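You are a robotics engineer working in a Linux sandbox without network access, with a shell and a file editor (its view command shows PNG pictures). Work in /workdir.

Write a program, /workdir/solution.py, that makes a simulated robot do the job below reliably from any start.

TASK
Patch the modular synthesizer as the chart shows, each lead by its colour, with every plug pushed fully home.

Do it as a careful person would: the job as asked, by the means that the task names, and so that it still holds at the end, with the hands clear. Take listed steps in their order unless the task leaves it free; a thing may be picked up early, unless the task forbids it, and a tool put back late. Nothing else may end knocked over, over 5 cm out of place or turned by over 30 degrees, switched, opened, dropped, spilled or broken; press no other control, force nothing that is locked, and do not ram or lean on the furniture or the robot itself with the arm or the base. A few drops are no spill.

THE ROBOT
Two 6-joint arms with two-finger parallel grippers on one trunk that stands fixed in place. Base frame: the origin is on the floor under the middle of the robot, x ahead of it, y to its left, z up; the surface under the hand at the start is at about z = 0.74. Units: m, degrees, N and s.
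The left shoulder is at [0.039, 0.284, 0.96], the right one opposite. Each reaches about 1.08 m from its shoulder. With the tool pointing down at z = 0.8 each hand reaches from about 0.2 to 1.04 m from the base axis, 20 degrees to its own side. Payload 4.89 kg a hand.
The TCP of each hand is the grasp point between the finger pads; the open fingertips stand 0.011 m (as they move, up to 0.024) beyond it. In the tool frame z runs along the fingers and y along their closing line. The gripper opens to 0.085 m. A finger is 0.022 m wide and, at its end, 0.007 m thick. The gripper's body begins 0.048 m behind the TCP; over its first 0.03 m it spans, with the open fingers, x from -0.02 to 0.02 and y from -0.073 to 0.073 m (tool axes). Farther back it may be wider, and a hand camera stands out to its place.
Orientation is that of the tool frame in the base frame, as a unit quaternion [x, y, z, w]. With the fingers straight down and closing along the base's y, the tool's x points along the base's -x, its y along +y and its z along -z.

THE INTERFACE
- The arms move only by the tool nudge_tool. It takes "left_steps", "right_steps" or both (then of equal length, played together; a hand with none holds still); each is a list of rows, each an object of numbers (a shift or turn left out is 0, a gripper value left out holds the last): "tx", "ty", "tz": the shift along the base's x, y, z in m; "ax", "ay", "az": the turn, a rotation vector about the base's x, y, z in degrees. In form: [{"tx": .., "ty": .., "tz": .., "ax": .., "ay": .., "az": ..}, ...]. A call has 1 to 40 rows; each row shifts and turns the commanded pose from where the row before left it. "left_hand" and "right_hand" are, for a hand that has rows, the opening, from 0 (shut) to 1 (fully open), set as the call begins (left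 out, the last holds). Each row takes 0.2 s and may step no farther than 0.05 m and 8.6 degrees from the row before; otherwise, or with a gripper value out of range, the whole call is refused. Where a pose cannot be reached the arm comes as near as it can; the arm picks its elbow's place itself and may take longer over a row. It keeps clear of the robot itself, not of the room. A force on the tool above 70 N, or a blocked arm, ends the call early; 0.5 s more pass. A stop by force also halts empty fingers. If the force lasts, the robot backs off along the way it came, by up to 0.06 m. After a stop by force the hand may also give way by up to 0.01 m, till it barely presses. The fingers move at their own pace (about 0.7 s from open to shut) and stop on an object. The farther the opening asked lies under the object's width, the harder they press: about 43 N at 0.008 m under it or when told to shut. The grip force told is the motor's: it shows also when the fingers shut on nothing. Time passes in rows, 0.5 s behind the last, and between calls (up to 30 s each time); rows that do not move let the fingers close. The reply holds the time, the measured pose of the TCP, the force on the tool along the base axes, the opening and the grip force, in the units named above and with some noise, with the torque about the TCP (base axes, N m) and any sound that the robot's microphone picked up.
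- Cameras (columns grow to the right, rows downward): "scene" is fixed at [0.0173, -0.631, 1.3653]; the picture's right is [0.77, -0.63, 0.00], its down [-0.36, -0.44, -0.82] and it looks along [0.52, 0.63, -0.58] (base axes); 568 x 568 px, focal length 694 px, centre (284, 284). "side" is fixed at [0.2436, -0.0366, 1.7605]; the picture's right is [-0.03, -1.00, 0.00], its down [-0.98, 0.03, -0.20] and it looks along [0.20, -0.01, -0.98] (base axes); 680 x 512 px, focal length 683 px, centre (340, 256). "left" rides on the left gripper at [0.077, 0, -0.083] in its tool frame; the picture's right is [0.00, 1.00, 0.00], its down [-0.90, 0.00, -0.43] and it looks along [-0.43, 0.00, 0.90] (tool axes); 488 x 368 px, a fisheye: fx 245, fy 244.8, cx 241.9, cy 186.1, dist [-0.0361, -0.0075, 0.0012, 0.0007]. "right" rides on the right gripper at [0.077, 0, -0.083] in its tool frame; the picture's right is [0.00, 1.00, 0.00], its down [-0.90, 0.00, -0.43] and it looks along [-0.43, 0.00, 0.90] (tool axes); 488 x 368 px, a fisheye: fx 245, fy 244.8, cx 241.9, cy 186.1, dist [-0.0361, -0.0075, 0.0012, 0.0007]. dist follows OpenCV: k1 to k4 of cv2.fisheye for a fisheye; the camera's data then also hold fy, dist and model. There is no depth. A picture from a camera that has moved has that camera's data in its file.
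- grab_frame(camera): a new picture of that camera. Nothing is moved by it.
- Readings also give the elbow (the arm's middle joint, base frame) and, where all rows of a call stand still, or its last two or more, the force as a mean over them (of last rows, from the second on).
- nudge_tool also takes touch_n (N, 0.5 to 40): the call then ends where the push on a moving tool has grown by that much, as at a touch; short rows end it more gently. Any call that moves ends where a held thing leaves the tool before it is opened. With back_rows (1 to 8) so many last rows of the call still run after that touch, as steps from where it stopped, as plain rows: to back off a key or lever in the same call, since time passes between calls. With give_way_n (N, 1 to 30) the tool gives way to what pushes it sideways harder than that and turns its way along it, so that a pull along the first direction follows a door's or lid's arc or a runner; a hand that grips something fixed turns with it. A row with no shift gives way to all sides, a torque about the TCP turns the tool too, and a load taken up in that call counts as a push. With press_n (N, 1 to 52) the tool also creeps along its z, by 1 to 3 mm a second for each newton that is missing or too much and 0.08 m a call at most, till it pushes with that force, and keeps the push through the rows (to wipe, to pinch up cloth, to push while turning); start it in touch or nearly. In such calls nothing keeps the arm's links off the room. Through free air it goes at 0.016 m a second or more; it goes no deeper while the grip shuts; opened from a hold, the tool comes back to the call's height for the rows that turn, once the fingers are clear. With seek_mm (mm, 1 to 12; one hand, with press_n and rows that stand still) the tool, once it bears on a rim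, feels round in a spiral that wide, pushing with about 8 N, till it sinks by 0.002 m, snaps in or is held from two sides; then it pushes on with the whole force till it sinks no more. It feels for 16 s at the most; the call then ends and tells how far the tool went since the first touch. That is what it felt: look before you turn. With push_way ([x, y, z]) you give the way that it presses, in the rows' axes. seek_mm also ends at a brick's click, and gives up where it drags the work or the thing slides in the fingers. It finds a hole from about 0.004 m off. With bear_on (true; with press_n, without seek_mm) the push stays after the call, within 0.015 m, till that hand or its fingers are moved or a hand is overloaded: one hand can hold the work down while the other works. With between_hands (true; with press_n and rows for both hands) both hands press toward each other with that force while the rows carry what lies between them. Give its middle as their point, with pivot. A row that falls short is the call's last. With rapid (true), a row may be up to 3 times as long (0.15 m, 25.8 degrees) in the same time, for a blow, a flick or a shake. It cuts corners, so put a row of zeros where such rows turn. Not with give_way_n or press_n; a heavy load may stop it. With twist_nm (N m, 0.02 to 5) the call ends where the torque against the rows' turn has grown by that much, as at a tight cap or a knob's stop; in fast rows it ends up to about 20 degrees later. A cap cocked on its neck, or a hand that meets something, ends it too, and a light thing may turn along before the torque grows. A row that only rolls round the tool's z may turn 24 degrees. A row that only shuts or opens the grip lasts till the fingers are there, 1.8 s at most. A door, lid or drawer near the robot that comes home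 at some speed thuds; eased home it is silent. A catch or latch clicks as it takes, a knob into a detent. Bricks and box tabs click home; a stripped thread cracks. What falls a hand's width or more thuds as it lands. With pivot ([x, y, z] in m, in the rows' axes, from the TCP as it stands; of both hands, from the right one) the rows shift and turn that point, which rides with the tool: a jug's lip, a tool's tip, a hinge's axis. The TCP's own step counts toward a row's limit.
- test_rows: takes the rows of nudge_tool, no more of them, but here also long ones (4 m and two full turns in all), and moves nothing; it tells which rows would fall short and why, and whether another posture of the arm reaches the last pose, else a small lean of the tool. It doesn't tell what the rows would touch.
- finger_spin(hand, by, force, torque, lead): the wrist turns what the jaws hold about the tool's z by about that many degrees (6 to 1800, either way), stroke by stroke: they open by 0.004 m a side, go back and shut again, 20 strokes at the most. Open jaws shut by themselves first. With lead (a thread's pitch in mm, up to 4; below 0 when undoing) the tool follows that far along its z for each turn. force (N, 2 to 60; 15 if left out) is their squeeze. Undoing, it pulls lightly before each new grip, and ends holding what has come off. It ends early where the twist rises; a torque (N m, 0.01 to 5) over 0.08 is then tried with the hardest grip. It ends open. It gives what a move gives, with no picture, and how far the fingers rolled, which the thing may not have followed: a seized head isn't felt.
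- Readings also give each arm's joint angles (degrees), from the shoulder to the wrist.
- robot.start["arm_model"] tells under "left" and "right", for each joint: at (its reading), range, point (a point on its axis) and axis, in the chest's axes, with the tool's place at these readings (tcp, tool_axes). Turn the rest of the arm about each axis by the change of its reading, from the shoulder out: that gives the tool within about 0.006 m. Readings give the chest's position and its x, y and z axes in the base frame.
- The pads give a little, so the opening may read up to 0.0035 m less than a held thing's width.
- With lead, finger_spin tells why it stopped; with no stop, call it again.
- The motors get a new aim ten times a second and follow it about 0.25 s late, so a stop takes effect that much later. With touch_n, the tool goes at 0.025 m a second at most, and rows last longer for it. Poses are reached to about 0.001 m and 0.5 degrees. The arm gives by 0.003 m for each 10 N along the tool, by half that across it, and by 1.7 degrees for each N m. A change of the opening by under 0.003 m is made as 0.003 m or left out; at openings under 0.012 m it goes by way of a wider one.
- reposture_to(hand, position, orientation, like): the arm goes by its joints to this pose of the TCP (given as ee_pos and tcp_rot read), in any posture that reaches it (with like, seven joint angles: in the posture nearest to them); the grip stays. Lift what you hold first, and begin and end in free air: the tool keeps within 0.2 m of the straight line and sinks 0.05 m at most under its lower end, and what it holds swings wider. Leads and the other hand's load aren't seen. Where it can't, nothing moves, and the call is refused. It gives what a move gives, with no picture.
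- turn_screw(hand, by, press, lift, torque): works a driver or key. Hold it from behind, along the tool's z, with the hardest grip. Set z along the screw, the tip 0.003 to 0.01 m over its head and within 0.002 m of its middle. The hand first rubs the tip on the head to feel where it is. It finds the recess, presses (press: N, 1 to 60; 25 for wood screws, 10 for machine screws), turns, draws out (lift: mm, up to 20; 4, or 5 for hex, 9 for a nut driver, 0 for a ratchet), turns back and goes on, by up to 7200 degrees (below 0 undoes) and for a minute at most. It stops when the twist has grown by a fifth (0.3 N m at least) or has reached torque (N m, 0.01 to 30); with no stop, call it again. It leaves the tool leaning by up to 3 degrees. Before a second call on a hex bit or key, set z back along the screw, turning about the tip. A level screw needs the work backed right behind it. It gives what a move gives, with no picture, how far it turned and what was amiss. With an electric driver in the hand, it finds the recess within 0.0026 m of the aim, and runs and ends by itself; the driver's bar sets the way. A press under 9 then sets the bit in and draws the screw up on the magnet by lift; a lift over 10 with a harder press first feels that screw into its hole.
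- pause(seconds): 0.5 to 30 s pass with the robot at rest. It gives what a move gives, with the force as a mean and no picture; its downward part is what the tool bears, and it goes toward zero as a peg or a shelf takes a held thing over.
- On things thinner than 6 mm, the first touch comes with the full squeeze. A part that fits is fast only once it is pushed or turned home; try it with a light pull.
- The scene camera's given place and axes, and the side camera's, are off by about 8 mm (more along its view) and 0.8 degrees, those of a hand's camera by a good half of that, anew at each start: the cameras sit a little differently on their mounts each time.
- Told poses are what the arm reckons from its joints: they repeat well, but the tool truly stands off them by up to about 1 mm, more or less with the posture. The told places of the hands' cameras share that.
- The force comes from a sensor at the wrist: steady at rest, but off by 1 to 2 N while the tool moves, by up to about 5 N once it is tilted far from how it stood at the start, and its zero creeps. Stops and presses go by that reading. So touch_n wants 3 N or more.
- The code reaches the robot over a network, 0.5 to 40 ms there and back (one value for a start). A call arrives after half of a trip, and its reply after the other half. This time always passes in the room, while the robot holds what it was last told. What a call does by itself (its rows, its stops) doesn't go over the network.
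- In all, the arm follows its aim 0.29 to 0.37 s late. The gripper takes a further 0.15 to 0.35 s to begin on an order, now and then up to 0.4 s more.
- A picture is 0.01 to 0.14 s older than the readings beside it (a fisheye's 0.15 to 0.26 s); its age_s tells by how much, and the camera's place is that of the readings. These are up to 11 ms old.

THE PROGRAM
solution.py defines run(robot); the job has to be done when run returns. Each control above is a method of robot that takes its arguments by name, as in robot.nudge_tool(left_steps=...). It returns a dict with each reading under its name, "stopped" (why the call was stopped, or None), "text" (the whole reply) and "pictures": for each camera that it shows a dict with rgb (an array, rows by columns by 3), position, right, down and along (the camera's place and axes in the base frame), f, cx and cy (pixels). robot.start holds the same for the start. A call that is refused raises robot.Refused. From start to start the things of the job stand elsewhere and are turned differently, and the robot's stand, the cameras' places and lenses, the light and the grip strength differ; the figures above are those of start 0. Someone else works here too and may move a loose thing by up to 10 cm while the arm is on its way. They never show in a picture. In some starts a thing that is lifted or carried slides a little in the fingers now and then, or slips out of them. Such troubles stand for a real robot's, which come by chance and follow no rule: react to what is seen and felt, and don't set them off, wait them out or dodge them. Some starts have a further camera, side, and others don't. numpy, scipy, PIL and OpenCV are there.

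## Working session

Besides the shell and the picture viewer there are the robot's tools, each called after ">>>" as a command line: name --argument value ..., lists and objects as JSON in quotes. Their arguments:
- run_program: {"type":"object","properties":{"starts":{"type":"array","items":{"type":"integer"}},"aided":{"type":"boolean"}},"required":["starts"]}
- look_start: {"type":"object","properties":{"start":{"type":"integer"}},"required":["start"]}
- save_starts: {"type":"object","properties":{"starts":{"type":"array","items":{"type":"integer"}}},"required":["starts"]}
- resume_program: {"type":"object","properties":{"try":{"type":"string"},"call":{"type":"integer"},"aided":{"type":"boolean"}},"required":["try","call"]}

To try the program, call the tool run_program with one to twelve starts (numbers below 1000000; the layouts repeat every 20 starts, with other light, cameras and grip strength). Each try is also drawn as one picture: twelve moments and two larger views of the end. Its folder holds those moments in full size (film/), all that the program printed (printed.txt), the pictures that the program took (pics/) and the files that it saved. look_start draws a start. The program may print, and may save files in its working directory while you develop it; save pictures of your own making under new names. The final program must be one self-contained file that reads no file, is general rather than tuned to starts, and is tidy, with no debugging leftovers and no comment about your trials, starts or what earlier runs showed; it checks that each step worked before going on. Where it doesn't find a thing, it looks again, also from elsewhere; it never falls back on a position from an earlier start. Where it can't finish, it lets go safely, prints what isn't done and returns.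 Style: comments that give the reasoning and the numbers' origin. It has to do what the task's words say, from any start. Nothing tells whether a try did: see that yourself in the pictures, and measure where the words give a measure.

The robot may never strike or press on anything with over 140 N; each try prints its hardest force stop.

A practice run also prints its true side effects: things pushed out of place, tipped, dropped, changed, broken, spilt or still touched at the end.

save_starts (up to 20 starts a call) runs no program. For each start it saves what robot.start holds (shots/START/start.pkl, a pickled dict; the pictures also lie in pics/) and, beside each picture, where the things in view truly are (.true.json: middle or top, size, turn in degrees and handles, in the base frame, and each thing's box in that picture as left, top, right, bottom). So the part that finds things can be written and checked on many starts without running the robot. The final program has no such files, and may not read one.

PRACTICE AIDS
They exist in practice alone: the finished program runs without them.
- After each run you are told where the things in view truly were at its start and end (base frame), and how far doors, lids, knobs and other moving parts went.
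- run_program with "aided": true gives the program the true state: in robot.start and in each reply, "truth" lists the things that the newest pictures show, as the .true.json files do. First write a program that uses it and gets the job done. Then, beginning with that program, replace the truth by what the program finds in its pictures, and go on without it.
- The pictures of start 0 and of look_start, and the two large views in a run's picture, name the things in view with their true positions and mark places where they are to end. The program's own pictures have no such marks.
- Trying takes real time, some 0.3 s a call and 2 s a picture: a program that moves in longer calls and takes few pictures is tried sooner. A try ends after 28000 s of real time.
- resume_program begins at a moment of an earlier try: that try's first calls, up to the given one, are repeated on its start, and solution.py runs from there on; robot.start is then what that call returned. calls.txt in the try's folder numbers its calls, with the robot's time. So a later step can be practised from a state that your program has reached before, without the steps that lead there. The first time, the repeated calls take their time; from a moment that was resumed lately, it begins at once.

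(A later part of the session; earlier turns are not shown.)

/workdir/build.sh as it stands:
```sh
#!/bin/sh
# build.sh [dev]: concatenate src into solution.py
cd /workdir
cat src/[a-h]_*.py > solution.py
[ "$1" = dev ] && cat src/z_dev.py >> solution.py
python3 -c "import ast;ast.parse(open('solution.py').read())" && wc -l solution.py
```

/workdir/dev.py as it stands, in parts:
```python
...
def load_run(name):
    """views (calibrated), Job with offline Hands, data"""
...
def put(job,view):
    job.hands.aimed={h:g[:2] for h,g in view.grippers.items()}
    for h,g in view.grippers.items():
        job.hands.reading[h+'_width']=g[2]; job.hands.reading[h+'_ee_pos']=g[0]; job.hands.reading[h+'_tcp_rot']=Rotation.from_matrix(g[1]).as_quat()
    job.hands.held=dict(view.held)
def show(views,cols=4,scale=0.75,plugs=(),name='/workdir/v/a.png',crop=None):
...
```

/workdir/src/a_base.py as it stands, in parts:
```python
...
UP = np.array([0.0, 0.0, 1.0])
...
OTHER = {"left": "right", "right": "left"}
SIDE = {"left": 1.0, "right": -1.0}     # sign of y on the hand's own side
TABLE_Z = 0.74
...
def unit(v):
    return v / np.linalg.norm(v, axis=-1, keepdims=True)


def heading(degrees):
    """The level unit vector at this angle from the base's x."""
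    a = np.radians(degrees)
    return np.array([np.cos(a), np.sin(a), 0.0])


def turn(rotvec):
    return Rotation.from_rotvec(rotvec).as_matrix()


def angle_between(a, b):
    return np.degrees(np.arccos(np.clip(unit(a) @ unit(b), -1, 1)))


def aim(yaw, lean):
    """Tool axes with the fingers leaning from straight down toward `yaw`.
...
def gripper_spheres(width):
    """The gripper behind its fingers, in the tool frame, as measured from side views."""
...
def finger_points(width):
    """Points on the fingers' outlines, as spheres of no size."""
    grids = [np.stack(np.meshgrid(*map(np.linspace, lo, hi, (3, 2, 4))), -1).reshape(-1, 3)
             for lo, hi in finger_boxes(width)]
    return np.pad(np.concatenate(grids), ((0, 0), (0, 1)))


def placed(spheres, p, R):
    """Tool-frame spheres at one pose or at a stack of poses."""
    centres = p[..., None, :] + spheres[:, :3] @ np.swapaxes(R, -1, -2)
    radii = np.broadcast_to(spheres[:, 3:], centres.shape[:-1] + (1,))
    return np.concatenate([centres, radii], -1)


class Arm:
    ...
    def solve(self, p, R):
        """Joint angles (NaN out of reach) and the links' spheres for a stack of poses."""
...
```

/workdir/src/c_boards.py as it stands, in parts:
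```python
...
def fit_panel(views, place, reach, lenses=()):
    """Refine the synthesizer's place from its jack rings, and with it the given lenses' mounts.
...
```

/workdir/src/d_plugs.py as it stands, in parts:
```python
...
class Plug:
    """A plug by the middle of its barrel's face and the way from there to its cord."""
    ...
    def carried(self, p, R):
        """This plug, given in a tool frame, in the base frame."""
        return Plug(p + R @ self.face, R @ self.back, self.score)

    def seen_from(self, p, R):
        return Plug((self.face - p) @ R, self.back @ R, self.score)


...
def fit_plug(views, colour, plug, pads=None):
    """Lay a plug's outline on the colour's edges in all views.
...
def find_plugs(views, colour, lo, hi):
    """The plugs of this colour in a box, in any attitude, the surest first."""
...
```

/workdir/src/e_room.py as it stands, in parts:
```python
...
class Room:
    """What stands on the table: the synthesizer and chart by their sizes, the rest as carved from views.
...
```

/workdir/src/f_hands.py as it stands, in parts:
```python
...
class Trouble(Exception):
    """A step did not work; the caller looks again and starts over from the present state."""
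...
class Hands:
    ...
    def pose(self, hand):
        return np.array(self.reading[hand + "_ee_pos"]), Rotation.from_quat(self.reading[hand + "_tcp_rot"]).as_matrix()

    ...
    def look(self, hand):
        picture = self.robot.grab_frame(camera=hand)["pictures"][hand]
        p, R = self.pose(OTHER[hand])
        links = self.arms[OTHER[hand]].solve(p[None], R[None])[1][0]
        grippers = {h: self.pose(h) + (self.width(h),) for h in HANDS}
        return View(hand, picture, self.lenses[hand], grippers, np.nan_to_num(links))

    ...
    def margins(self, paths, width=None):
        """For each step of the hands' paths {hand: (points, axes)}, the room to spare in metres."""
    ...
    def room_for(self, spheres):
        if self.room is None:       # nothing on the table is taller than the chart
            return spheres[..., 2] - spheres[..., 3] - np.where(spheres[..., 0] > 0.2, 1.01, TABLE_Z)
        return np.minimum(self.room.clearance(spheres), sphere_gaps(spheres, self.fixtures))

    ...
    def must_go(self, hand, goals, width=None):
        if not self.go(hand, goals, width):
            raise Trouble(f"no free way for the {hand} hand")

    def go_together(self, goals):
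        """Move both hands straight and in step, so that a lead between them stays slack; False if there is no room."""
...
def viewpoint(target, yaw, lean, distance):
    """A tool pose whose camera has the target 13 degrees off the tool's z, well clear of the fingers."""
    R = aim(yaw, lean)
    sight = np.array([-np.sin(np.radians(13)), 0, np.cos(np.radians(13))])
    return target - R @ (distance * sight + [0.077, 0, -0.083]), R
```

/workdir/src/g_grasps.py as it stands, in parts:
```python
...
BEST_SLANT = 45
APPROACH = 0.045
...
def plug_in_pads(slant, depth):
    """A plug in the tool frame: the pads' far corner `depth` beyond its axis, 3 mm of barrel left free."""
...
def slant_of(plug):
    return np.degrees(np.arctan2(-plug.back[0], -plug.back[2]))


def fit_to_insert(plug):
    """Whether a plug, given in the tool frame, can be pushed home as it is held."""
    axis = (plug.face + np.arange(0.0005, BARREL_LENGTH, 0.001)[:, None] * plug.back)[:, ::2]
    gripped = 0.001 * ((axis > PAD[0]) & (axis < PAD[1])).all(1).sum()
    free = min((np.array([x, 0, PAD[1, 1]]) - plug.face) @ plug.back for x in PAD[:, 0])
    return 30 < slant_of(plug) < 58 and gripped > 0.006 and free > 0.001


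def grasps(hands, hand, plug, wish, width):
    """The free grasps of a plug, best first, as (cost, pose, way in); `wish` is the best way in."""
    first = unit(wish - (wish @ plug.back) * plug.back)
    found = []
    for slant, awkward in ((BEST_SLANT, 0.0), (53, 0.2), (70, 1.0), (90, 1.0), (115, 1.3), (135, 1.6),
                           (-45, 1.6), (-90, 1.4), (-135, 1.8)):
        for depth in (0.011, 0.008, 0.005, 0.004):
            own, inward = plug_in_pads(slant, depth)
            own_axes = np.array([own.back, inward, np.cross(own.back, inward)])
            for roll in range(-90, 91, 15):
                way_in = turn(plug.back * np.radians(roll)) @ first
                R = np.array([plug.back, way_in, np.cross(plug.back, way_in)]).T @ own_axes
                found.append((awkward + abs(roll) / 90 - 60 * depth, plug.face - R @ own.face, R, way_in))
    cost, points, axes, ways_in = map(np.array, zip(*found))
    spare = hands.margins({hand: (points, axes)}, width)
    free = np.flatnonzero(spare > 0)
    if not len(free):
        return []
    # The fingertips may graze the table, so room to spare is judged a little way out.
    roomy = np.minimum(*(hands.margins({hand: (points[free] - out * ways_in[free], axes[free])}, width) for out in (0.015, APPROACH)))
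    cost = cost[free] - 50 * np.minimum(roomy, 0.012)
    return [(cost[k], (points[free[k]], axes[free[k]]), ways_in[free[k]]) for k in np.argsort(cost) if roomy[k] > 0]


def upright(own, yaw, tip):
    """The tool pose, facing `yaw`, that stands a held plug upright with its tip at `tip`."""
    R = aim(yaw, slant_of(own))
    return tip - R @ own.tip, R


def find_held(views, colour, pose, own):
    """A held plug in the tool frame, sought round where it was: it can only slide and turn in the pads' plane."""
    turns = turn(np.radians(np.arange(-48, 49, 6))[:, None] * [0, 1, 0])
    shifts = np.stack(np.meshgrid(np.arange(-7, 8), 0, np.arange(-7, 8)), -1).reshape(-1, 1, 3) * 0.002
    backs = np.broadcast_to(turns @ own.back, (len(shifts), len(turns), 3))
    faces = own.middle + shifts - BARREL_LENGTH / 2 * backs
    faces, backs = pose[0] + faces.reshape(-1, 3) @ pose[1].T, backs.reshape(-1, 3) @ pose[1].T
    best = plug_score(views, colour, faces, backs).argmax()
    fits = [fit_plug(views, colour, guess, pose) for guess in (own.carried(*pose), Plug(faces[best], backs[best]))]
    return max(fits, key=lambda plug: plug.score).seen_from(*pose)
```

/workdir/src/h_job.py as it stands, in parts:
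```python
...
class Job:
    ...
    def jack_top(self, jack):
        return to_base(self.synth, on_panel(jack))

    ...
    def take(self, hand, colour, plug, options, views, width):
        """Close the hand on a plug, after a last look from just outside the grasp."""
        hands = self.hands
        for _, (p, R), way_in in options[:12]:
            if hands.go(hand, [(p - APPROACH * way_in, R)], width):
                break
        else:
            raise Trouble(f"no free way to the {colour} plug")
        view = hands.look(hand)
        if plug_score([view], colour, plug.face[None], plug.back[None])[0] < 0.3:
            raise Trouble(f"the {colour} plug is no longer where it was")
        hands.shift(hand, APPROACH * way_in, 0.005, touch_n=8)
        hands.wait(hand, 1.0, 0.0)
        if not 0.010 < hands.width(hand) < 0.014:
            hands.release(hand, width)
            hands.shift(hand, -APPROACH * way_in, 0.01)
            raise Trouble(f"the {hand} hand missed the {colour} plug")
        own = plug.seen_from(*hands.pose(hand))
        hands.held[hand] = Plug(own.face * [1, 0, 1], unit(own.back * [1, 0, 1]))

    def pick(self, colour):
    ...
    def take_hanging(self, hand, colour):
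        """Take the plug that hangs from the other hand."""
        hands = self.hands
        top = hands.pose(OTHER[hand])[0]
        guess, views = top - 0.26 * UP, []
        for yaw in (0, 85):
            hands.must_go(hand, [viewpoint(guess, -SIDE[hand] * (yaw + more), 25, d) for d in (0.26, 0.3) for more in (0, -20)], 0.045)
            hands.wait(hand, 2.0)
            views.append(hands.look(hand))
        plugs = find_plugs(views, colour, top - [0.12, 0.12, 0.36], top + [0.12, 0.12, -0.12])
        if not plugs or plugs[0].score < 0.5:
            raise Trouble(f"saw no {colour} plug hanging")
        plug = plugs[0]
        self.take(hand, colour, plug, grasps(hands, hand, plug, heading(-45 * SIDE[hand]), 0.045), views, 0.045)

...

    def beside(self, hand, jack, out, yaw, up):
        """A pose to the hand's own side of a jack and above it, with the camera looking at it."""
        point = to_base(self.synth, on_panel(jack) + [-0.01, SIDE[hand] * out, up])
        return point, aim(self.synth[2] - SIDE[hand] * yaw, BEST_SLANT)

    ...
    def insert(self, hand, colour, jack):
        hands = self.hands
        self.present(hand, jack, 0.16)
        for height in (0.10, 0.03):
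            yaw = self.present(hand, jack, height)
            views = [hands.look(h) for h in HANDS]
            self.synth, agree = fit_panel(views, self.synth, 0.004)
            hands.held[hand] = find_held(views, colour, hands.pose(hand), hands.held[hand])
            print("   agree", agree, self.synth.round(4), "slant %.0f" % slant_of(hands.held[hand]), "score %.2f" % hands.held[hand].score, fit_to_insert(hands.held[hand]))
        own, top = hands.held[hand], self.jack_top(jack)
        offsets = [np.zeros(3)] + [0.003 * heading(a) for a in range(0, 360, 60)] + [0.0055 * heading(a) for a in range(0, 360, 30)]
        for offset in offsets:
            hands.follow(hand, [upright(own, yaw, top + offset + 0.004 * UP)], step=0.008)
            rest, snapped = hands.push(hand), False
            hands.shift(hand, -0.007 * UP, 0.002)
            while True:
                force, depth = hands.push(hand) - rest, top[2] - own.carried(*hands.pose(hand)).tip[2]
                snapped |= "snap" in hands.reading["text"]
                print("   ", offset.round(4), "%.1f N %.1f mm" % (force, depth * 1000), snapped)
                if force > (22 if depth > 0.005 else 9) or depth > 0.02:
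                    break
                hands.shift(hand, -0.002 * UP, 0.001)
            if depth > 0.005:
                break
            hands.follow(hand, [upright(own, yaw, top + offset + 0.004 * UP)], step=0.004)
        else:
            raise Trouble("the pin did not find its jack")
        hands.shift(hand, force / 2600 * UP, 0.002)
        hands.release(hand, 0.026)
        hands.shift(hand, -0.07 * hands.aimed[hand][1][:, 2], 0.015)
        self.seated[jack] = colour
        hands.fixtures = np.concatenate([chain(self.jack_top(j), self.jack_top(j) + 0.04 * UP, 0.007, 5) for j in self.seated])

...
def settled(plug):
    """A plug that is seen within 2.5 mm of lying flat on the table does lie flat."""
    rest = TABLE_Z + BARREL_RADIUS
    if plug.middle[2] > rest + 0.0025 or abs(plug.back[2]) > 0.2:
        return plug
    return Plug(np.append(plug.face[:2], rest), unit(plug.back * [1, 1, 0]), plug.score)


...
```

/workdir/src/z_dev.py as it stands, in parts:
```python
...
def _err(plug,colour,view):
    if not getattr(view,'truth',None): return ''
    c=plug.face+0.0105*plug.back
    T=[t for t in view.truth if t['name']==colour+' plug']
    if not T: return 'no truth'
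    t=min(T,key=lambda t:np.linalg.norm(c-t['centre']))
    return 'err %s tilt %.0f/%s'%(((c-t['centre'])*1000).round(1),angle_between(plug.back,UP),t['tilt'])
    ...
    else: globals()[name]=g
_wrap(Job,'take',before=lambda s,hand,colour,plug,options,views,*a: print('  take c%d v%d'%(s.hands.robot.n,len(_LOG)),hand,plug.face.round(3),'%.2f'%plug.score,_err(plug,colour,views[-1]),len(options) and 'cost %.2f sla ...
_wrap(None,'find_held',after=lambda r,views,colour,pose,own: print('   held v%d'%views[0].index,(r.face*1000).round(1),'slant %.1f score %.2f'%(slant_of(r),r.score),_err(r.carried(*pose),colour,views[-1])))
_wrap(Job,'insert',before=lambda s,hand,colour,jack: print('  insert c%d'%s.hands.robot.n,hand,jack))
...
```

View /workdir/v/a.png

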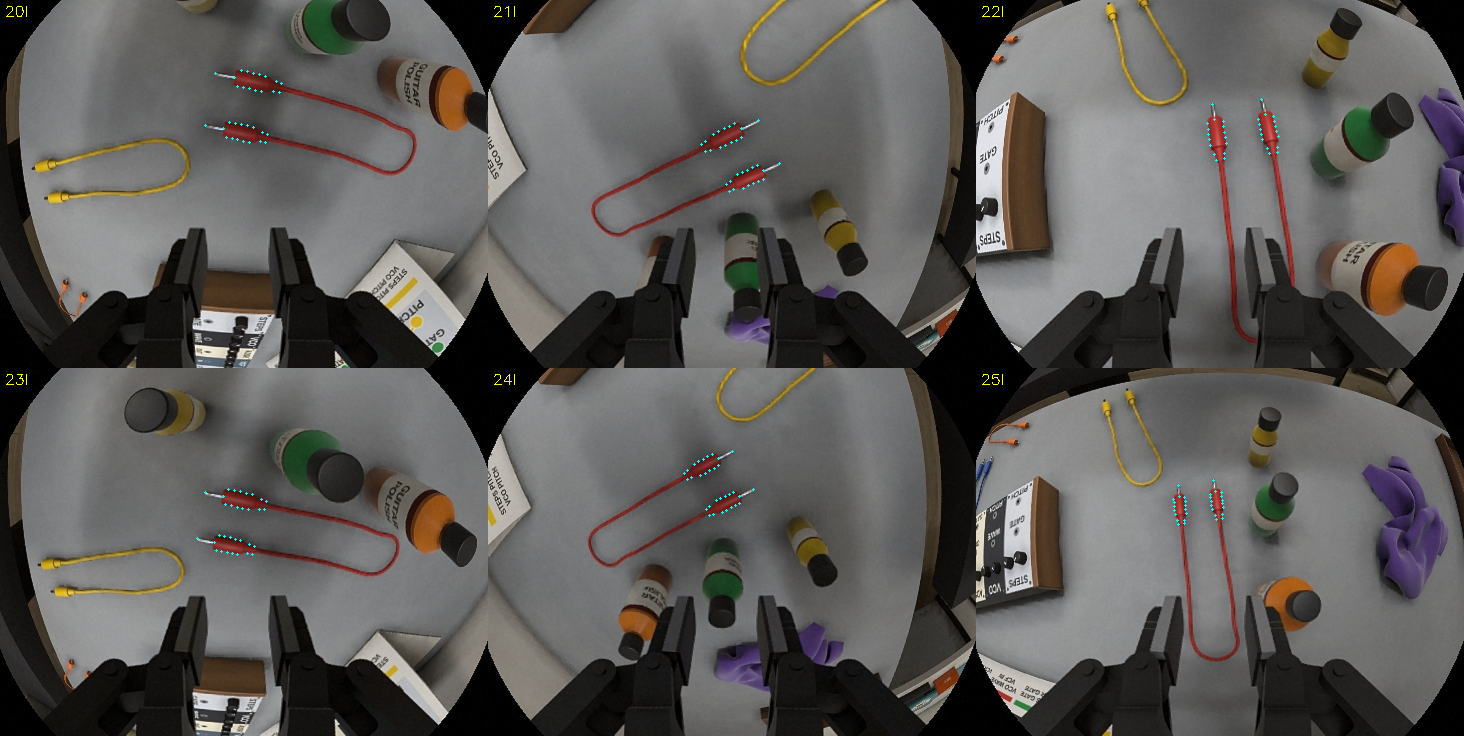

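```bash
cd /workdir; cat >> dev.py <<'EOF'
def why(H,hand,pose,width):
    p,R=pose; j,l=H.arms[hand].solve(p[None],R[None])
    g=placed(gripper_spheres(width),p,R); t=placed(finger_points(width),p,R)
    a,b,c=H.room_for(g),H.room_for(np.nan_to_num(l[0])),H.room_for(t)
    print('joints',j[0].round(),'gripper %.4f #%d'%(a.min(),a.argmin()),g[a.argmin()],'links %.4f #%d'%(b.min(),b.argmin()),'tips %.4f'%c.min(),'all',H.margins({hand:(p[None],R[None])},width))
EOF
cat > t8.py <<'EOF'
exec(open('dev.py').read())
vs,job=load_run('010_start0')
g=np.array([0.4425, 0.2793, 0.7477])
P=find_plugs(vs[20:23],'red',g-[0.12,0.12,0.02],g+[0.12,0.12,0.03])
put(job,vs[22]); H=job.hands; H.room=Room(vs[16:23],job.synth,job.chart)
plug=settled(P[0])
for sl in (45,53,70,90,135,-45):
    own,inward=plug_in_pads(sl,0.005)
    R = np.array([plug.back, -UP, np.cross(plug.back, -UP)]).T @ np.array([own.back, inward, np.cross(own.back, inward)])
    print(sl,own.face,fit_to_insert(own)); why(H,'left',(plug.face-R@own.face,R),0.03)
print(H.room.heights[40:62,108:128].round(2)*100)
EOF
python3 t8.py
```

```text
45 [0.0064 0.     0.0343] True
joints [ -2.  35. 105.  95.  86.   4.] gripper 0.0033 #16 [0.5028 0.3482 0.8179 0.013 ] links 0.0566 #21 tips 0.0016 all [-0.0007]
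53 [0.0092 0.     0.033 ] True
joints [ -1.  30. 111. 105.  87.   4.] gripper 0.0012 #16 [0.4935 0.3471 0.8256 0.013 ] links 0.0613 #21 tips 0.0017 all [-0.0028]
70 [0.0139 0.     0.0277] False
joints [ -1.  22. 124. 126.  88.   6.] gripper -0.0122 #16 [0.4699 0.3442 0.8366 0.013 ] links 0.0875 #21 tips 0.0018 all [-0.0162]
90 [0.015 0.    0.019] False
joints [  1.  17. 139. 156.  90.   8.] gripper -0.0018 #16 [0.4374 0.3402 0.8387 0.013 ] links 0.1014 #14 tips 0.0019 all [-0.0058]
135 [0.0131 0.     0.0148] False
joints [  8.  55. 156. 255. 100.  11.] gripper 0.0003 #16 [0.3696 0.3319 0.8179 0.013 ] links 0.0635 #18 tips 0.0016 all [-0.0037]
-45 [-0.0064  0.      0.0343] False
joints [  -2.   35.  105.   95.   86. -176.] gripper 0.0033 #24 [0.5028 0.3482 0.8179 0.013 ] links 0.0566 #21 tips 0.0016 all [-0.0125]
[[-100. -100. -100. -100. -100. -100. -100. -100. -100. -100. -100. -100.   10.   10.   10.   10.    6. -100. -100. -100.]
 [-100. -100. -100. -100. -100. -100. -100. -100. -100. -100. -100. -100. -100. -100. -100. -100. -100. -100. -100. -100.]
 [-100. -100. -100. -100. -100. -100. -100. -100. -100. -100. -100. -100. -100. -100. -100. -100. -100. -100. -100. -100.]
 [-100. -100. -100. -100. -100. -100. -100. -100. -100. -100. -100. -100. -100. -100. -100. -100. -100. -100. -100. -100.]
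 [-100. -100. -100. -100. -100. -100. -100. -100. -100. -100. -100. -100. -100.   10.   10.   10. -100. -100. -100. -100.]
 [-100. -100. -100. -100. -100. -100. -100. -100. -100. -100. -100. -100.   12.   12.   12.   11.   10.    8.    5. -100.]
 [-100. -100. -100. -100. -100. -100. -100. -100. -100. -100. -100. -100.   12.   12.   12.   11.   10.    8.    5. -100.]
 [-100. -100. -100. -100. -100. -100. -100. -100. -100. -100. -100. -100.   12.   12.   12.   11.   10.    8.    5. -100.]
 [-100. -100. -100. -100. -100. -100. -100. -100. -100. -100. -100. -100. -100.   10.   10.   10.    8.    6. -100. -100.]
 [-100. -100. -100. -100. -100. -100. -100. -100. -100. -100. -100. -100. -100. -100. -100. -100. -100. -100. -100. -100.]
 [-100. -100. -100. -100. -100. -100. -100. -100. -100. -100. -100. -100. -100. -100. -100. -100. -100. -100. -100. -100.]
 [-100. -100. -100. -100. -100. -100. -100. -100. -100. -100. -100. -100. -100. -100. -100. -100. -100. -100. -100. -100.]
 [-100. -100. -100. -100. -100. -100. -100. -100. -100. -100. -100. -100. -100.   10.   10.   10.    9. -100. -100. -100.]
 [-100. -100. -100. -100. -100. -100. -100. -100. -100. -100. -100. -100. -100.   13.   13.   13.   12. -100. -100. -100.]
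 [-100. -100. -100. -100. -100. -100. -100. -100. -100. -100. -100. -100. -100.   13.   13.   13.   12. -100. -100. -100.]
 [-100. -100. -100. -100. -100. -100. -100. -100. -100. -100. -100. -100. -100.   13.   13.   13.   12. -100. -100. -100.]
 [-100. -100. -100. -100. -100. -100. -100. -100. -100. -100. -100. -100. -100.   13.   13.   13. -100. -100. -100. -100.]
 [-100. -100. -100. -100. -100. -100. -100. -100. -100. -100. -100. -100. -100. -100. -100. -100. -100. -100. -100. -100.]
 [-100. -100. -100. -100. -100. -100. -100. -100. -100. -100. -100. -100. -100. -100. -100. -100. -100. -100. -100. -100.]
 [-100. -100. -100. -100. -100. -100. -100. -100. -100. -100. -100. -100. -100. -100. -100. -100. -100. -100. -100. -100.]
 [-100. -100. -100. -100. -100. -100. -100. -100. -100. -100. -100. -100. -100. -100. -100. -100. -100. -100. -100. -100.]
 [-100. -100. -100. -100. -100. -100. -100. -100. -100. -100. -100. -100. -100. -100. -100. -100. -100. -100. -100. -100.]]
```

```bash
cd /workdir; python3 - <<'EOF'
s=open('src/g_grasps.py').read()
a=s.index('def grasps('); b=s.index('def upright')
s=s[:a]+'''def grasps(hands, hand, plug, wish, width):
    """The free grasps of a plug, best first, as (cost, pose, way in, plug as it will be held).

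    `wish` is the best way in. A hand may also come in skewed, to keep its knuckles off a
    bottle: the closing pads turn the plug into line.
    """
    roll, skew = (np.radians(g).reshape(-1, 1) for g in np.meshgrid(np.arange(-90, 91, 15), np.arange(-20, 21, 10)))
    ways_in = turn(roll * plug.back) @ unit(wish - (wish @ plug.back) * plug.back)
    backs = turn(skew * ways_in) @ plug.back
    frames = np.stack([backs, ways_in, np.cross(backs, ways_in)], -1)
    found = []
    for slant, awkward in ((BEST_SLANT, 0.0), (53, 0.2), (70, 1.0), (90, 1.0), (115, 1.3), (135, 1.6),
                           (-45, 1.6), (-90, 1.4), (-135, 1.8)):
        for depth in (0.011, 0.008, 0.005, 0.004):
            own, inward = plug_in_pads(slant, depth)
            axes = frames @ np.array([own.back, inward, np.cross(own.back, inward)])
            points = plug.middle - axes @ own.middle
            cost = awkward - 60 * depth + 0.6 * np.abs(roll[:, 0]) + np.abs(skew[:, 0])
            above_table = placed(finger_points(width), points, axes)[..., 2].min(1) > TABLE_Z
            found += [(cost[k], (points[k], axes[k]), ways_in[k], own) for k in np.flatnonzero(above_table)]
    found = sorted(found, key=lambda grasp: grasp[0])[:300]
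    if not found:
        return []
    points, axes, ways_in = map(np.array, zip(*[pose + (way_in,) for _, pose, way_in, _ in found]))
    closed, near, outside = (hands.margins({hand: (points - out * ways_in, axes)}, width) for out in (0, 0.012, APPROACH))
    # The fingertips all but graze the table, so room to spare is rewarded a little way out.
    roomy = np.minimum(np.minimum(near, outside), 0.012)
    free = [(grasp[0] - 50 * room,) + grasp[1:] for grasp, room, gap in zip(found, roomy, closed) if min(room, gap) > 0]
    return sorted(free, key=lambda grasp: grasp[0])


'''+s[b:]
open('src/g_grasps.py','w').write(s)
s=open('src/h_job.py').read()
s=s.replace("for _, (p, R), way_in in options[:12]:","for _, (p, R), way_in, own in options[:12]:")
s=s.replace('''        own = plug.seen_from(*hands.pose(hand))
        hands.held[hand] = Plug(own.face * [1, 0, 1], unit(own.back * [1, 0, 1]))
''','''        hands.held[hand] = own
''')
open('src/h_job.py','w').write(s)
s=open('src/z_dev.py').read()
s=s.replace("'cost %.2f slant %.0f'%(options[0][0],slant_of(plug.seen_from(*options[0][1])))","'cost %.2f slant %.0f skew %.0f'%(options[0][0],slant_of(options[0][3]),angle_between(options[0][1][1]@options[0][3].back,plug.back))")
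open('src/z_dev.py','w').write(s)
EOF
./build.sh dev
```

```text
1265 solution.py
```

>>> run_program --starts '[0]' --aided true

```text
start 0: the program ran to its end; ended at 100 s after 57 calls; force stops 0; side effects: ms red lead b is still touched; picture: runs/011_start0/film.png
truly, at the start (base frame, m): yellow lead middle [0.35, 0.212, 0.743]; yellow plug middle [0.251, 0.189, 0.746], turned -66.0 degrees; yellow plug middle [0.268, 0.153, 0.746], turned -66.0 degrees; green lead middle [0.513, -0.376, 0.743]; green plug middle [0.438, -0.306, 0.746], turned -122.0 degrees; green plug middle [0.417, -0.34, 0.746], turned -122.0 degrees; red lead middle [0.537, 0.312, 0.743]; red plug middle [0.435, 0.32, 0.746], turned -83.0 degrees; red plug middle [0.44, 0.28, 0.746], turned -83.0 degrees; blue lead middle [0.409, -0.173, 0.743]; blue plug middle [0.312, -0.142, 0.746], turned -96.0 degrees; blue plug middle [0.308, -0.182, 0.746], turned -96.0 degrees; orange lead middle [0.223, -0.15, 0.743]; orange plug middle [0.277, -0.064, 0.746], turned 159.0 degrees; orange plug middle [0.24, -0.05, 0.746], turned 159.0 degrees; polish bottle middle [0.545, 0.375, 0.795], turned -75.0 degrees
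truly, at the end (base frame, m): yellow lead middle [0.35, 0.212, 0.743]; yellow plug middle [0.251, 0.189, 0.746], turned -66.0 degrees; yellow plug middle [0.268, 0.153, 0.746], turned -66.0 degrees; green lead middle [0.513, -0.376, 0.743]; green plug middle [0.438, -0.306, 0.746], turned -122.0 degrees; green plug middle [0.417, -0.34, 0.746], turned -122.0 degrees; red lead middle [0.379, -0.027, 1.129]; red plug middle [0.394, -0.027, 0.958], turned 78.0 degrees; red plug middle [0.345, 0.015, 1.2], turned -134.0 degrees; blue lead middle [0.409, -0.173, 0.743]; blue plug middle [0.312, -0.142, 0.746], turned -96.0 degrees; blue plug middle [0.308, -0.182, 0.746], turned -96.0 degrees; orange lead middle [0.223, -0.15, 0.743]; orange plug middle [0.277, -0.064, 0.746], turned 159.0 degrees; orange plug middle [0.24, -0.05, 0.746], turned 159.0 degrees; orange block middle [0.365, -0.51, 0.785], turned -96.0 degrees
red
  take c49 v23 left [0.43  0.278 0.746] 0.99 err [ 0.1 -0.4  0. ] tilt 90/90 cost -0.25 slant 45 skew 20
Traceback (most recent call last):
  File "solution.py", line 1261, in run
    try: _run(spy)
         ~~~~^^^^^
  File "solution.py", line 1209, in run
    job.patch(colour, jacks)
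    ~~~~~~~~~^^^^^^^^^^^^^^^
  File "solution.py", line 1182, in patch
    self.take_hanging(OTHER[first], colour)
    ~~~~~~~~~~~~~~~~~^^^^^^^^^^^^^^^^^^^^^^
  File "solution.py", line 1117, in take_hanging
    hands.must_go(hand, [viewpoint(guess, -SIDE[hand] * (yaw + more), 25, d) for d in (0.26, 0.3) for more in (0, -20)], 0.045)
    ~~~~~~~~~~~~~^^^^^^^^^^^^^^^^^^^^^^^^^^^^^^^^^^^^^^^^^^^^^^^^^^^^^^^^^^^^^^^^^^^^^^^^^^^^^^^^^^^^^^^^^^^^^^^^^^^^^^^^^^^^^^
  File "solution.py", line 870, in must_go
    raise Trouble(f"no free way for the {hand} hand")
<run_path>.Trouble: no free way for the right hand

calls 57 views 24 cpu 14 t 100.3
```

```bash
cd /workdir; cat > t8.py <<'EOF'
exec(open('dev.py').read())
vs,job=load_run('011_start0')
put(job,vs[22]); H=job.hands; H.room=Room(vs[16:23],job.synth,job.chart)
H.reading['left_width']=0.012
for x in (0.33,0.38,0.43):
  for z in (1.22,1.28):
    top=np.array([x,0.03,z]); H.aimed['left']=(top,aim(-50,45))
    print(x,z,'holder',H.arms['left'].solve(top[None],aim(-50,45)[None])[0].round())
    g=top-0.26*UP
    for lean,d in ((25,0.24),(5,0.24),(45,0.24)):
        P=[viewpoint(g,yaw,lean,d) for yaw in range(-30,121,15)]
        print('  view',lean,(H.margins({'right':(np.array([p for p,R in P]),np.array([R for p,R in P]))},0.045)*1000).round())
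    P=[(g+[0.03,-0.05,0.02]-0.045*heading(yaw),aim(yaw,45)) for yaw in range(-30,121,15)]
    print('  take  ',(H.margins({'right':(np.array([p for p,R in P]),np.array([R for p,R in P]))},0.045)*1000).round())
print(list(range(-30,121,15)))
EOF
python3 t8.py
```

```text
0.33 1.22 holder [[ 32. -27. 119. 136.  78. -13.]]
  view 25 [-55. -33. -37. -36. -31. -24. -23. -30. -34. -32. -28.]
  view 5 [-58. -56. -55. -55. -54. -54. -53. -53. -52. -52. -52.]
  view 45 [-54.  10.  40.  44.  48.  39.  36.  42.  53.  54.  58.]
  take   [23. 63. 53. 38. 27. 20. 19. 26. 40. 58. 75.]
0.33 1.28 holder [[ 32. -26. 110. 127.  78. -13.]]
  view 25 [-55. -33. -37. -36. -31. -24. -23. -30. -34. -32. -28.]
  view 5 [-58. -56. -55. -55. -54. -54. -53. -53. -52. -52. -52.]
  view 45 [-54.  10.  40.  44.  52.  54.  52.  55.  53.  54.  58.]
  take   [23. 63. 63. 48. 37. 31. 31. 38. 52. 70. 75.]
0.38 1.22 holder [[ 27. -22. 116. 137.  74. -16.]]
  view 25 [-55. -33. -37. -36. -31. -24. -23. -30. -34. -32. -28.]
  view 5 [-58. -56. -55. -55. -54. -54. -53. -53. -52. -52. -52.]
  view 45 [-45.  14.  40.  44.  51.  43.  42.  50.  53.  54.  58.]
  take   [23. 63. 57. 43. 33. 28. 29. 37. 51. 71. 75.]
0.38 1.28 holder [[ 27. -22. 108. 128.  74. -16.]]
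  view 25 [-55. -33. -37. -36. -31. -24. -23. -30. -34. -32. -28.]
  view 5 [-58. -56. -55. -55. -54. -54. -53. -53. -52. -52. -52.]
  view 45 [-45.  14.  40.  44.  52.  57.  57.  55.  53.  54.  58.]
  take   [23. 63. 66. 52. 43. 38. 40. 48. 63. 75. 75.]
0.43 1.22 holder [[ 23. -17. 113. 138.  72. -19.]]
  view 25 [-55. -33. -37. -36. -31. -24. -23. -30. -34. -32. -28.]
  view 5 [-58. -56. -55. -55. -54. -54. -53. -53. -52. -52. -52.]
  view 45 [-48.   9.  40.  44.  52.  49.  50.  55.  53.  54.  58.]
  take   [23. 63. 63. 50. 41. 37. 40. 49. 64. 71. 74.]
0.43 1.28 holder [[ 23. -17. 104. 129.  72. -19.]]
  view 25 [-55. -33. -37. -36. -31. -24. -23. -30. -34. -32. -28.]
  view 5 [-58. -56. -55. -55. -54. -54. -53. -53. -52. -52. -52.]
  view 45 [-48.   9.  40.  44.  52.  59.  59.  55.  53.  54.  58.]
  take   [23. 63. 71. 59. 50. 47. 50. 59. 75. 71. 75.]
[-30, -15, 0, 15, 30, 45, 60, 75, 90, 105, 120]
```

View /workdir/runs/011_start0/film/11_100s.png

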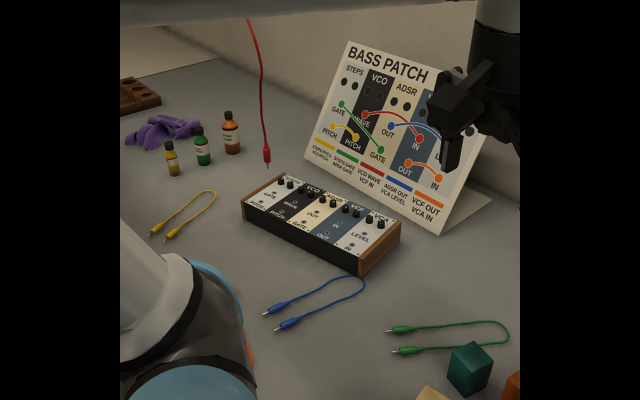

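```bash
cd /workdir; python3 - <<'EOF'
s=open('src/h_job.py').read()
s=s.replace('''        guess, views = top - 0.26 * UP, []
        for yaw in (0, 85):
            hands.must_go(hand, [viewpoint(guess, -SIDE[hand] * (yaw + more), 25, d) for d in (0.26, 0.3) for more in (0, -20)], 0.045)
''','''        guess, views = top + 0.06 * heading(50 * SIDE[hand]) - 0.25 * UP, []
        for yaw in (90, 10):
            hands.must_go(hand, [viewpoint(guess, -SIDE[hand] * yaw, lean, d) for lean in (38, 48) for d in (0.23, 0.28)], 0.045)
''').replace("top - [0.12, 0.12, 0.36], top + [0.12, 0.12, -0.12]","guess - 0.1, guess + 0.1")
open('src/h_job.py','w').write(s)
EOF
./build.sh dev
```

```text
1265 solution.py
```

>>> run_program --starts '[0]' --aided true

```text
start 0: the program ran to its end; ended at 446 s after 258 calls; force stops 0; side effects: ms green lead a is still touched; picture: runs/012_start0/film.png
truly, at the start (base frame, m): yellow lead middle [0.35, 0.212, 0.743]; yellow plug middle [0.251, 0.189, 0.746], turned -66.0 degrees; yellow plug middle [0.268, 0.153, 0.746], turned -66.0 degrees; green lead middle [0.513, -0.376, 0.743]; green plug middle [0.438, -0.306, 0.746], turned -122.0 degrees; green plug middle [0.417, -0.34, 0.746], turned -122.0 degrees; red lead middle [0.537, 0.312, 0.743]; red plug middle [0.435, 0.32, 0.746], turned -83.0 degrees; red plug middle [0.44, 0.28, 0.746], turned -83.0 degrees; blue lead middle [0.409, -0.173, 0.743]; blue plug middle [0.312, -0.142, 0.746], turned -96.0 degrees; blue plug middle [0.308, -0.182, 0.746], turned -96.0 degrees; orange lead middle [0.223, -0.15, 0.743]; orange plug middle [0.277, -0.064, 0.746], turned 159.0 degrees; orange plug middle [0.24, -0.05, 0.746], turned 159.0 degrees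; polish bottle middle [0.545, 0.375, 0.795], turned -75.0 degrees
truly, at the end (base frame, m): yellow lead middle [0.35, 0.212, 0.743]; yellow plug middle [0.251, 0.189, 0.746], turned -66.0 degrees; yellow plug middle [0.268, 0.153, 0.746], turned -66.0 degrees; green lead middle [0.486, 0.05, 0.932]; green plug middle [0.457, -0.038, 0.914], turned -45.0 degrees; green plug middle [0.474, 0.084, 0.803], turned 97.0 degrees; red lead middle [0.557, 0.007, 0.835]; red plug middle [0.526, -0.085, 0.799], turned 18.0 degrees; red plug middle [0.486, 0.029, 0.803], turned -109.0 degrees; blue lead middle [0.569, -0.047, 0.805]; blue plug middle [0.498, -0.026, 0.803], turned -158.0 degrees; blue plug middle [0.533, -0.141, 0.8], turned -49.0 degrees; orange lead middle [0.223, -0.15, 0.743]; orange plug middle [0.277, -0.064, 0.746], turned 159.0 degrees; orange plug middle [0.24, -0.05, 0.746], turned 159.0 degrees; modular synthesizer middle [0.502, -0.025, 0.772], turned -78.0 degrees
0.5018 -0.0253 12.1144] slant -14 score 0.97 False
   held v52 [ 2.   0.2 34.3] slant -29.7 score 0.97 err [-4.1 -4.8  3.5] tilt 16/60
   agree 11 [ 0.5023 -0.0251 12.1617] slant -30 score 0.97 False
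    [0. 0. 0.] -0.0 N 3.0 mm False
    [0. 0. 0.] 0.2 N 4.9 mm False
    [0. 0. 0.] 0.4 N 7.5 mm False
    [0. 0. 0.] 0.3 N 9.7 mm False
    [0. 0. 0.] 0.1 N 11.5 mm False
    [0. 0. 0.] 5.7 N 11.5 mm False
    [0. 0. 0.] 7.7 N 13.0 mm False
    [0. 0. 0.] 8.9 N 14.4 mm False
    [0. 0. 0.] 9.3 N 16.1 mm False
    [0. 0. 0.] 14.7 N 16.2 mm False
    [0. 0. 0.] 20.1 N 16.3 mm False
    [0. 0. 0.] 25.6 N 16.4 mm False
green
  take c210 v61 right [ 0.431 -0.301  0.746] 0.99 err [ 1.6 -0.3  0. ] tilt 90/90 cost -0.55 slant 45 skew 20
  take c224 v64 left [ 0.389 -0.011  0.942] 0.63 err [ 0.2 -0.8  2.6] tilt 9/3 cost -1.26 slant 45 skew 0
  insert c228 left (0, 'rear')
   held v65 [ 9.6 -0.1 29. ] slant 43.5 score 0.90 err [-0.8 -0.4  2. ] tilt 2/7
   agree 14 [ 0.5017 -0.0254 12.2251] slant 43 score 0.90 True
   held v67 [10.8  0.1 28.4] slant 49.1 score 0.71 err [-0.9 -0.   1.9] tilt 5/8
   agree 14 [ 0.5016 -0.0255 12.2008] slant 49 score 0.71 True
    [0. 0. 0.] 14.6 N -1.2 mm False
    [0.003 0.    0.   ] 15.2 N -1.4 mm False
    [0.0015 0.0026 0.    ] 5.1 N 3.2 mm False
    [0.0015 0.0026 0.    ] 3.3 N 5.7 mm False
    [0.0015 0.0026 0.    ] 6.9 N 6.2 mm False
    [0.0015 0.0026 0.    ] 9.8 N 7.4 mm False
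    [0.0015 0.0026 0.    ] 14.0 N 8.6 mm False
    [0.0015 0.0026 0.    ] 8.0 N 12.4 mm True
    [0.0015 0.0026 0.    ] 12.0 N 12.4 mm True
    [0.0015 0.0026 0.    ] 17.5 N 12.4 mm True
    [0.0015 0.0026 0.    ] 22.3 N 12.5 mm True
  insert c254 right (2, 'front')
   held v69 [14.9  0.1 20. ] slant 97.2 score 0.90 err [-5.1 -5.7  1.9] tilt 52/3
   agree 18 [ 0.5015 -0.0255 12.1149] slant 97 score 0.90 False
Traceback (most recent call last):
  File "solution.py", line 1261, in run
    try: _run(spy)
         ~~~~^^^^^
  File "solution.py", line 1209, in run
    job.patch(colour, jacks)
    ~~~~~~~~~^^^^^^^^^^^^^^^
  File "solution.py", line 1184, in patch
    self.insert(hand, colour, jack)
    ~~~~~~~~~~~^^^^^^^^^^^^^^^^^^^^
  File "solution.py", line 1248, in g
    r=f(*a,**k)
  File "solution.py", line 1148, in insert
    yaw = self.present(hand, jack, height)
  File "solution.py", line 1142, in present
    raise Trouble("no room for both hands over the panel")
<run_path>.Trouble: no room for both hands over the panel

calls 258 views 71 cpu 28 t 445.4
```

```bash
cd /workdir; grep -v "N .* mm" runs/012_start0/printed.txt | head -30 | cut -c1-130; cat > t8.py <<'EOF'
exec(open('dev.py').read())
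vs,job=load_run('012_start0')
show(vs[24:39],4,0.8)
EOF
python3 t8.py
```

```text
red
  take c49 v23 left [0.43  0.278 0.746] 0.99 err [ 0.2 -0.4  0. ] tilt 90/90 cost -0.25 slant 45 skew 20
  take c63 v26 right [ 0.387 -0.004  0.939] 0.98 err [-0.3  0.1 -0.7] tilt 5/3 cost -1.26 slant 45 skew 0
  insert c67 left (1, 'rear')
   held v27 [ 8.4  0.  34.4] slant 60.7 score 0.96 err [ 1.2 -0.6  0. ] tilt 16/2
   agree 18 [ 0.5025 -0.0253 12.5768] slant 61 score 0.96 False
   held v29 [ 8.1 -0.  34.9] slant 48.1 score 0.95 err [-0.3  0.2  0.6] tilt 13/15
   agree 16 [ 0.5026 -0.0254 12.6647] slant 48 score 0.95 True
  insert c89 right (3, 'rear')
   held v31 [ 1.7 -0.  40.7] slant 38.4 score 0.92 err [ 7.9  9.2 -2.3] tilt 7/3
   agree 15 [ 0.5026 -0.0254 12.5783] slant 38 score 0.92 False
   held v33 [ 4.9  0.  30.6] slant -14.0 score 0.89 err [-5.3 -3.7 -2. ] tilt 52/9
   agree 17 [ 0.5025 -0.0254 12.5913] slant -14 score 0.89 False
blue
  take c127 v42 right [ 0.298 -0.181  0.746] 0.99 err [0.4 0.1 0. ] tilt 90/90 cost -0.55 slant 45 skew 20
  take c141 v45 left [0.376 0.02  0.945] 0.98 err [ 0.5 -0.5  1. ] tilt 4/6 cost -1.26 slant 45 skew 0
  insert c145 left (2, 'rear')
   held v46 [12.1 -0.  26.9] slant 70.6 score 0.96 err [ 1.4 -1.1  0.7] tilt 25/3
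   agree 14 [ 0.5018 -0.0252 12.1933] slant 71 score 0.96 False
   held v48 [11.9 -0.  28.7] slant 47.6 score 0.93 err [-1.6 -0.5  0.9] tilt 23/22
   agree 14 [ 0.5016 -0.0255 12.2529] slant 48 score 0.93 True
  insert c172 right (4, 'rear')
   held v50 [ 1.4  0.  38.9] slant -14.0 score 0.97 err [-1.3 -1.6 -3.9] tilt 59/1
   agree 15 [ 0.5018 -0.0253 12.1144] slant -14 score 0.97 False
   held v52 [ 2.   0.2 34.3] slant -29.7 score 0.97 err [-4.1 -4.8  3.5] tilt 16/60
   agree 11 [ 0.5023 -0.0251 12.1617] slant -30 score 0.97 False
green
  take c210 v61 right [ 0.431 -0.301  0.746] 0.99 err [ 1.6 -0.3  0. ] tilt 90/90 cost -0.55 slant 45 skew 20
  take c224 v64 left [ 0.389 -0.011  0.942] 0.63 err [ 0.2 -0.8  2.6] tilt 9/3 cost -1.26 slant 45 skew 0
  insert c228 left (0, 'rear')
```

View /workdir/v/a.png

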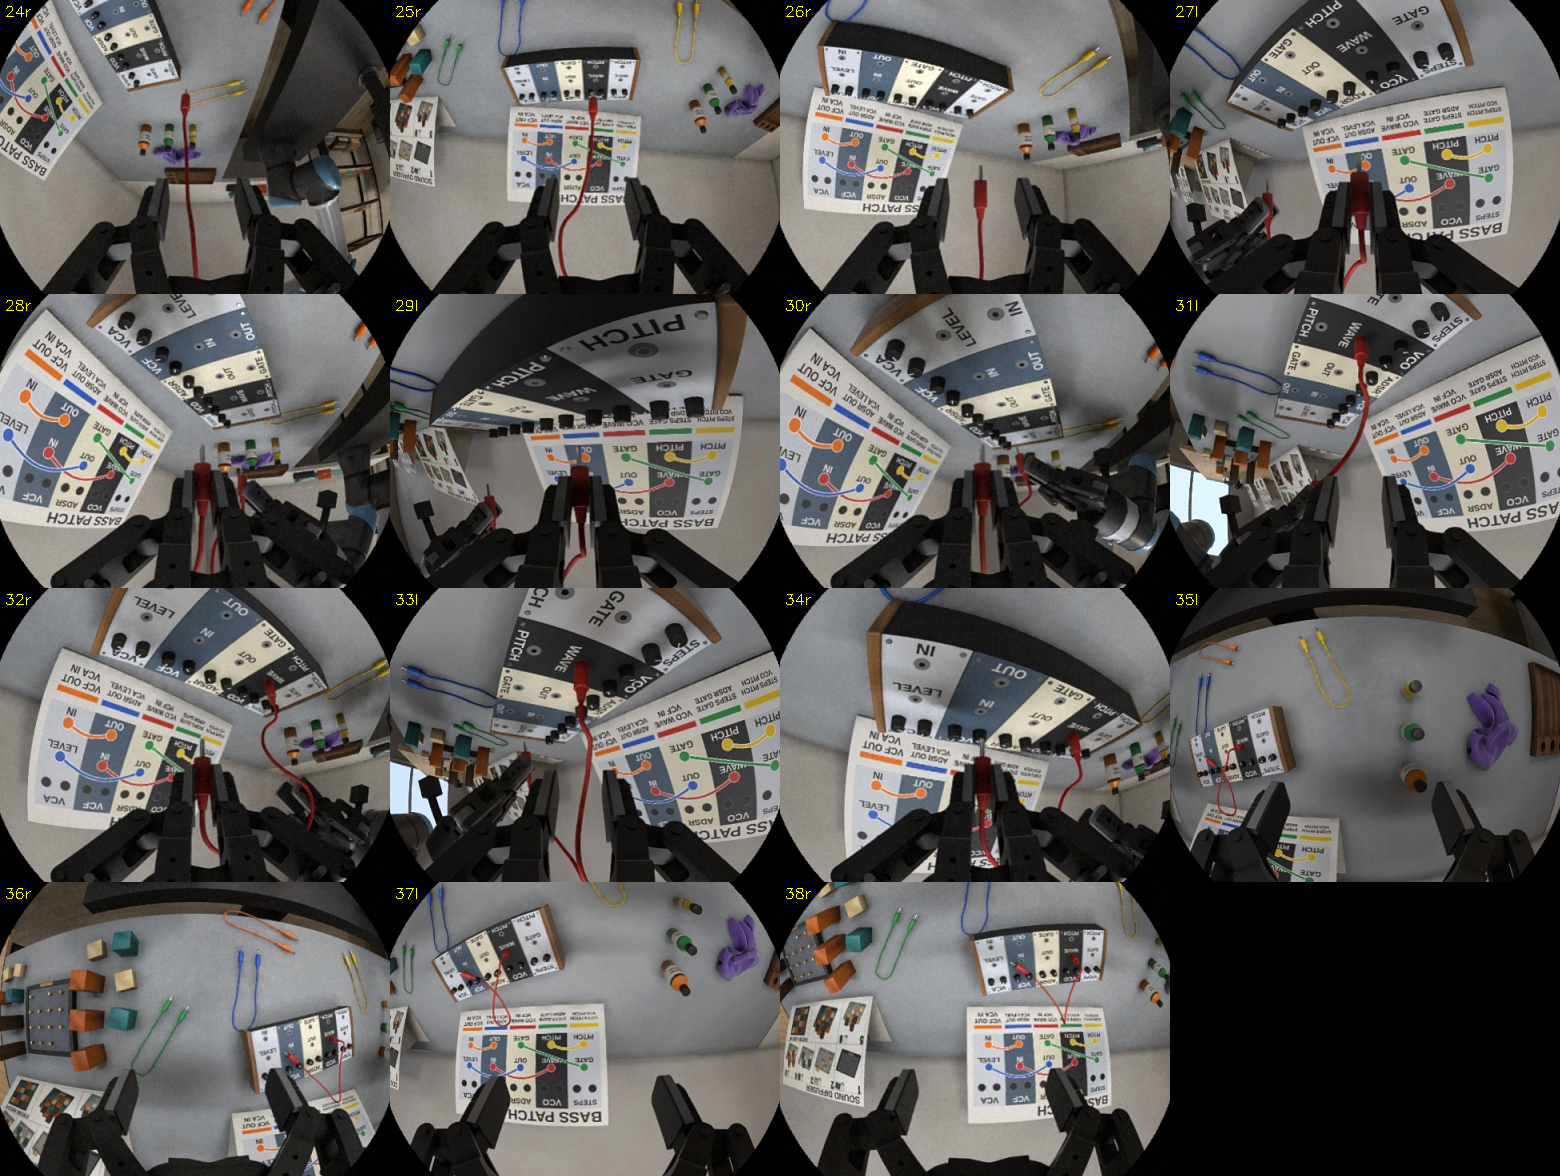

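```bash
cd /workdir; python3 - <<'EOF'
s=open('src/h_job.py').read()
a=s.index('    def beside(self'); b=s.index('        own, top = hands.held[hand], self.jack_top(jack)')
s=s[:a]+'''    def bring(self, hand, tip, yaws, rise):
        """Stand a held plug upright with its tip at `tip`, the other hand beside it and `rise` higher.

        Yaws are counted inward from the panel's fore-and-aft line. Returns the one that had room.
        """
        hands, other = self.hands, OTHER[hand]
        for yaw in self.synth[2] - SIDE[hand] * np.array(yaws):
            goal = upright(hands.held[hand], yaw, tip)
            for out, turned in ((0.15, 20), (0.15, 35), (0.17, 50)):
                beside = goal[0] + out * SIDE[other] * heading(self.synth[2] + 90) + rise * UP
                if hands.go_together({hand: goal, other: (beside, aim(self.synth[2] - SIDE[other] * turned, BEST_SLANT))}):
                    return yaw
        raise Trouble("no room for both hands over the panel")

    def insert(self, hand, colour, jack):
        hands = self.hands
        self.bring(hand, self.jack_top(jack) + 0.14 * UP, (20, 35, 50), -0.01)
        views = [hands.look(h) for h in (hand, OTHER[hand])]
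        self.synth, agree = fit_panel(views, self.synth, 0.004)
        hands.held[hand] = find_held(views, colour, hands.pose(hand), hands.held[hand])
        print("   agree", agree, self.synth.round(4), fit_to_insert(hands.held[hand]))
        yaw = self.bring(hand, self.jack_top(jack) + 0.02 * UP, (35, 50, 20, 65, 5), 0.10)
        views = [hands.look(h) for h in (hand, OTHER[hand])]
'''+s[b:]
s=s.replace('''                print("   ", offset.round(4), "%.1f N %.1f mm" % (force, depth * 1000), snapped)
''','').replace('''            if depth > 0.005:
                break
''','''            print("   ", offset.round(4), "%.1f N %.1f mm" % (force, depth * 1000), snapped)
            if depth > 0.005:
                break
''')
open('src/h_job.py','w').write(s)
s=open('src/g_grasps.py').read()
s=s.replace('''    fits = [fit_plug(views, colour, guess, pose) for guess in (own.carried(*pose), Plug(faces[best], backs[best]))]
    return max(fits, key=lambda plug: plug.score).seen_from(*pose)''','''    stayed, moved = (fit_plug(views, colour, guess, pose) for guess in (own.carried(*pose), Plug(faces[best], backs[best])))
    return (moved if moved.score > stayed.score + 0.15 else stayed).seen_from(*pose)''')
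open('src/g_grasps.py','w').write(s)
s=open('src/z_dev.py').read()
s=s.replace("_err(r.carried(*pose),colour,views[-1])))","_err(r.carried(*pose),colour,views[-1]),'| before',_err(own.carried(*pose),colour,views[-1])))")
open('src/z_dev.py','w').write(s)
EOF
./build.sh dev
```

```text
1263 solution.py
```

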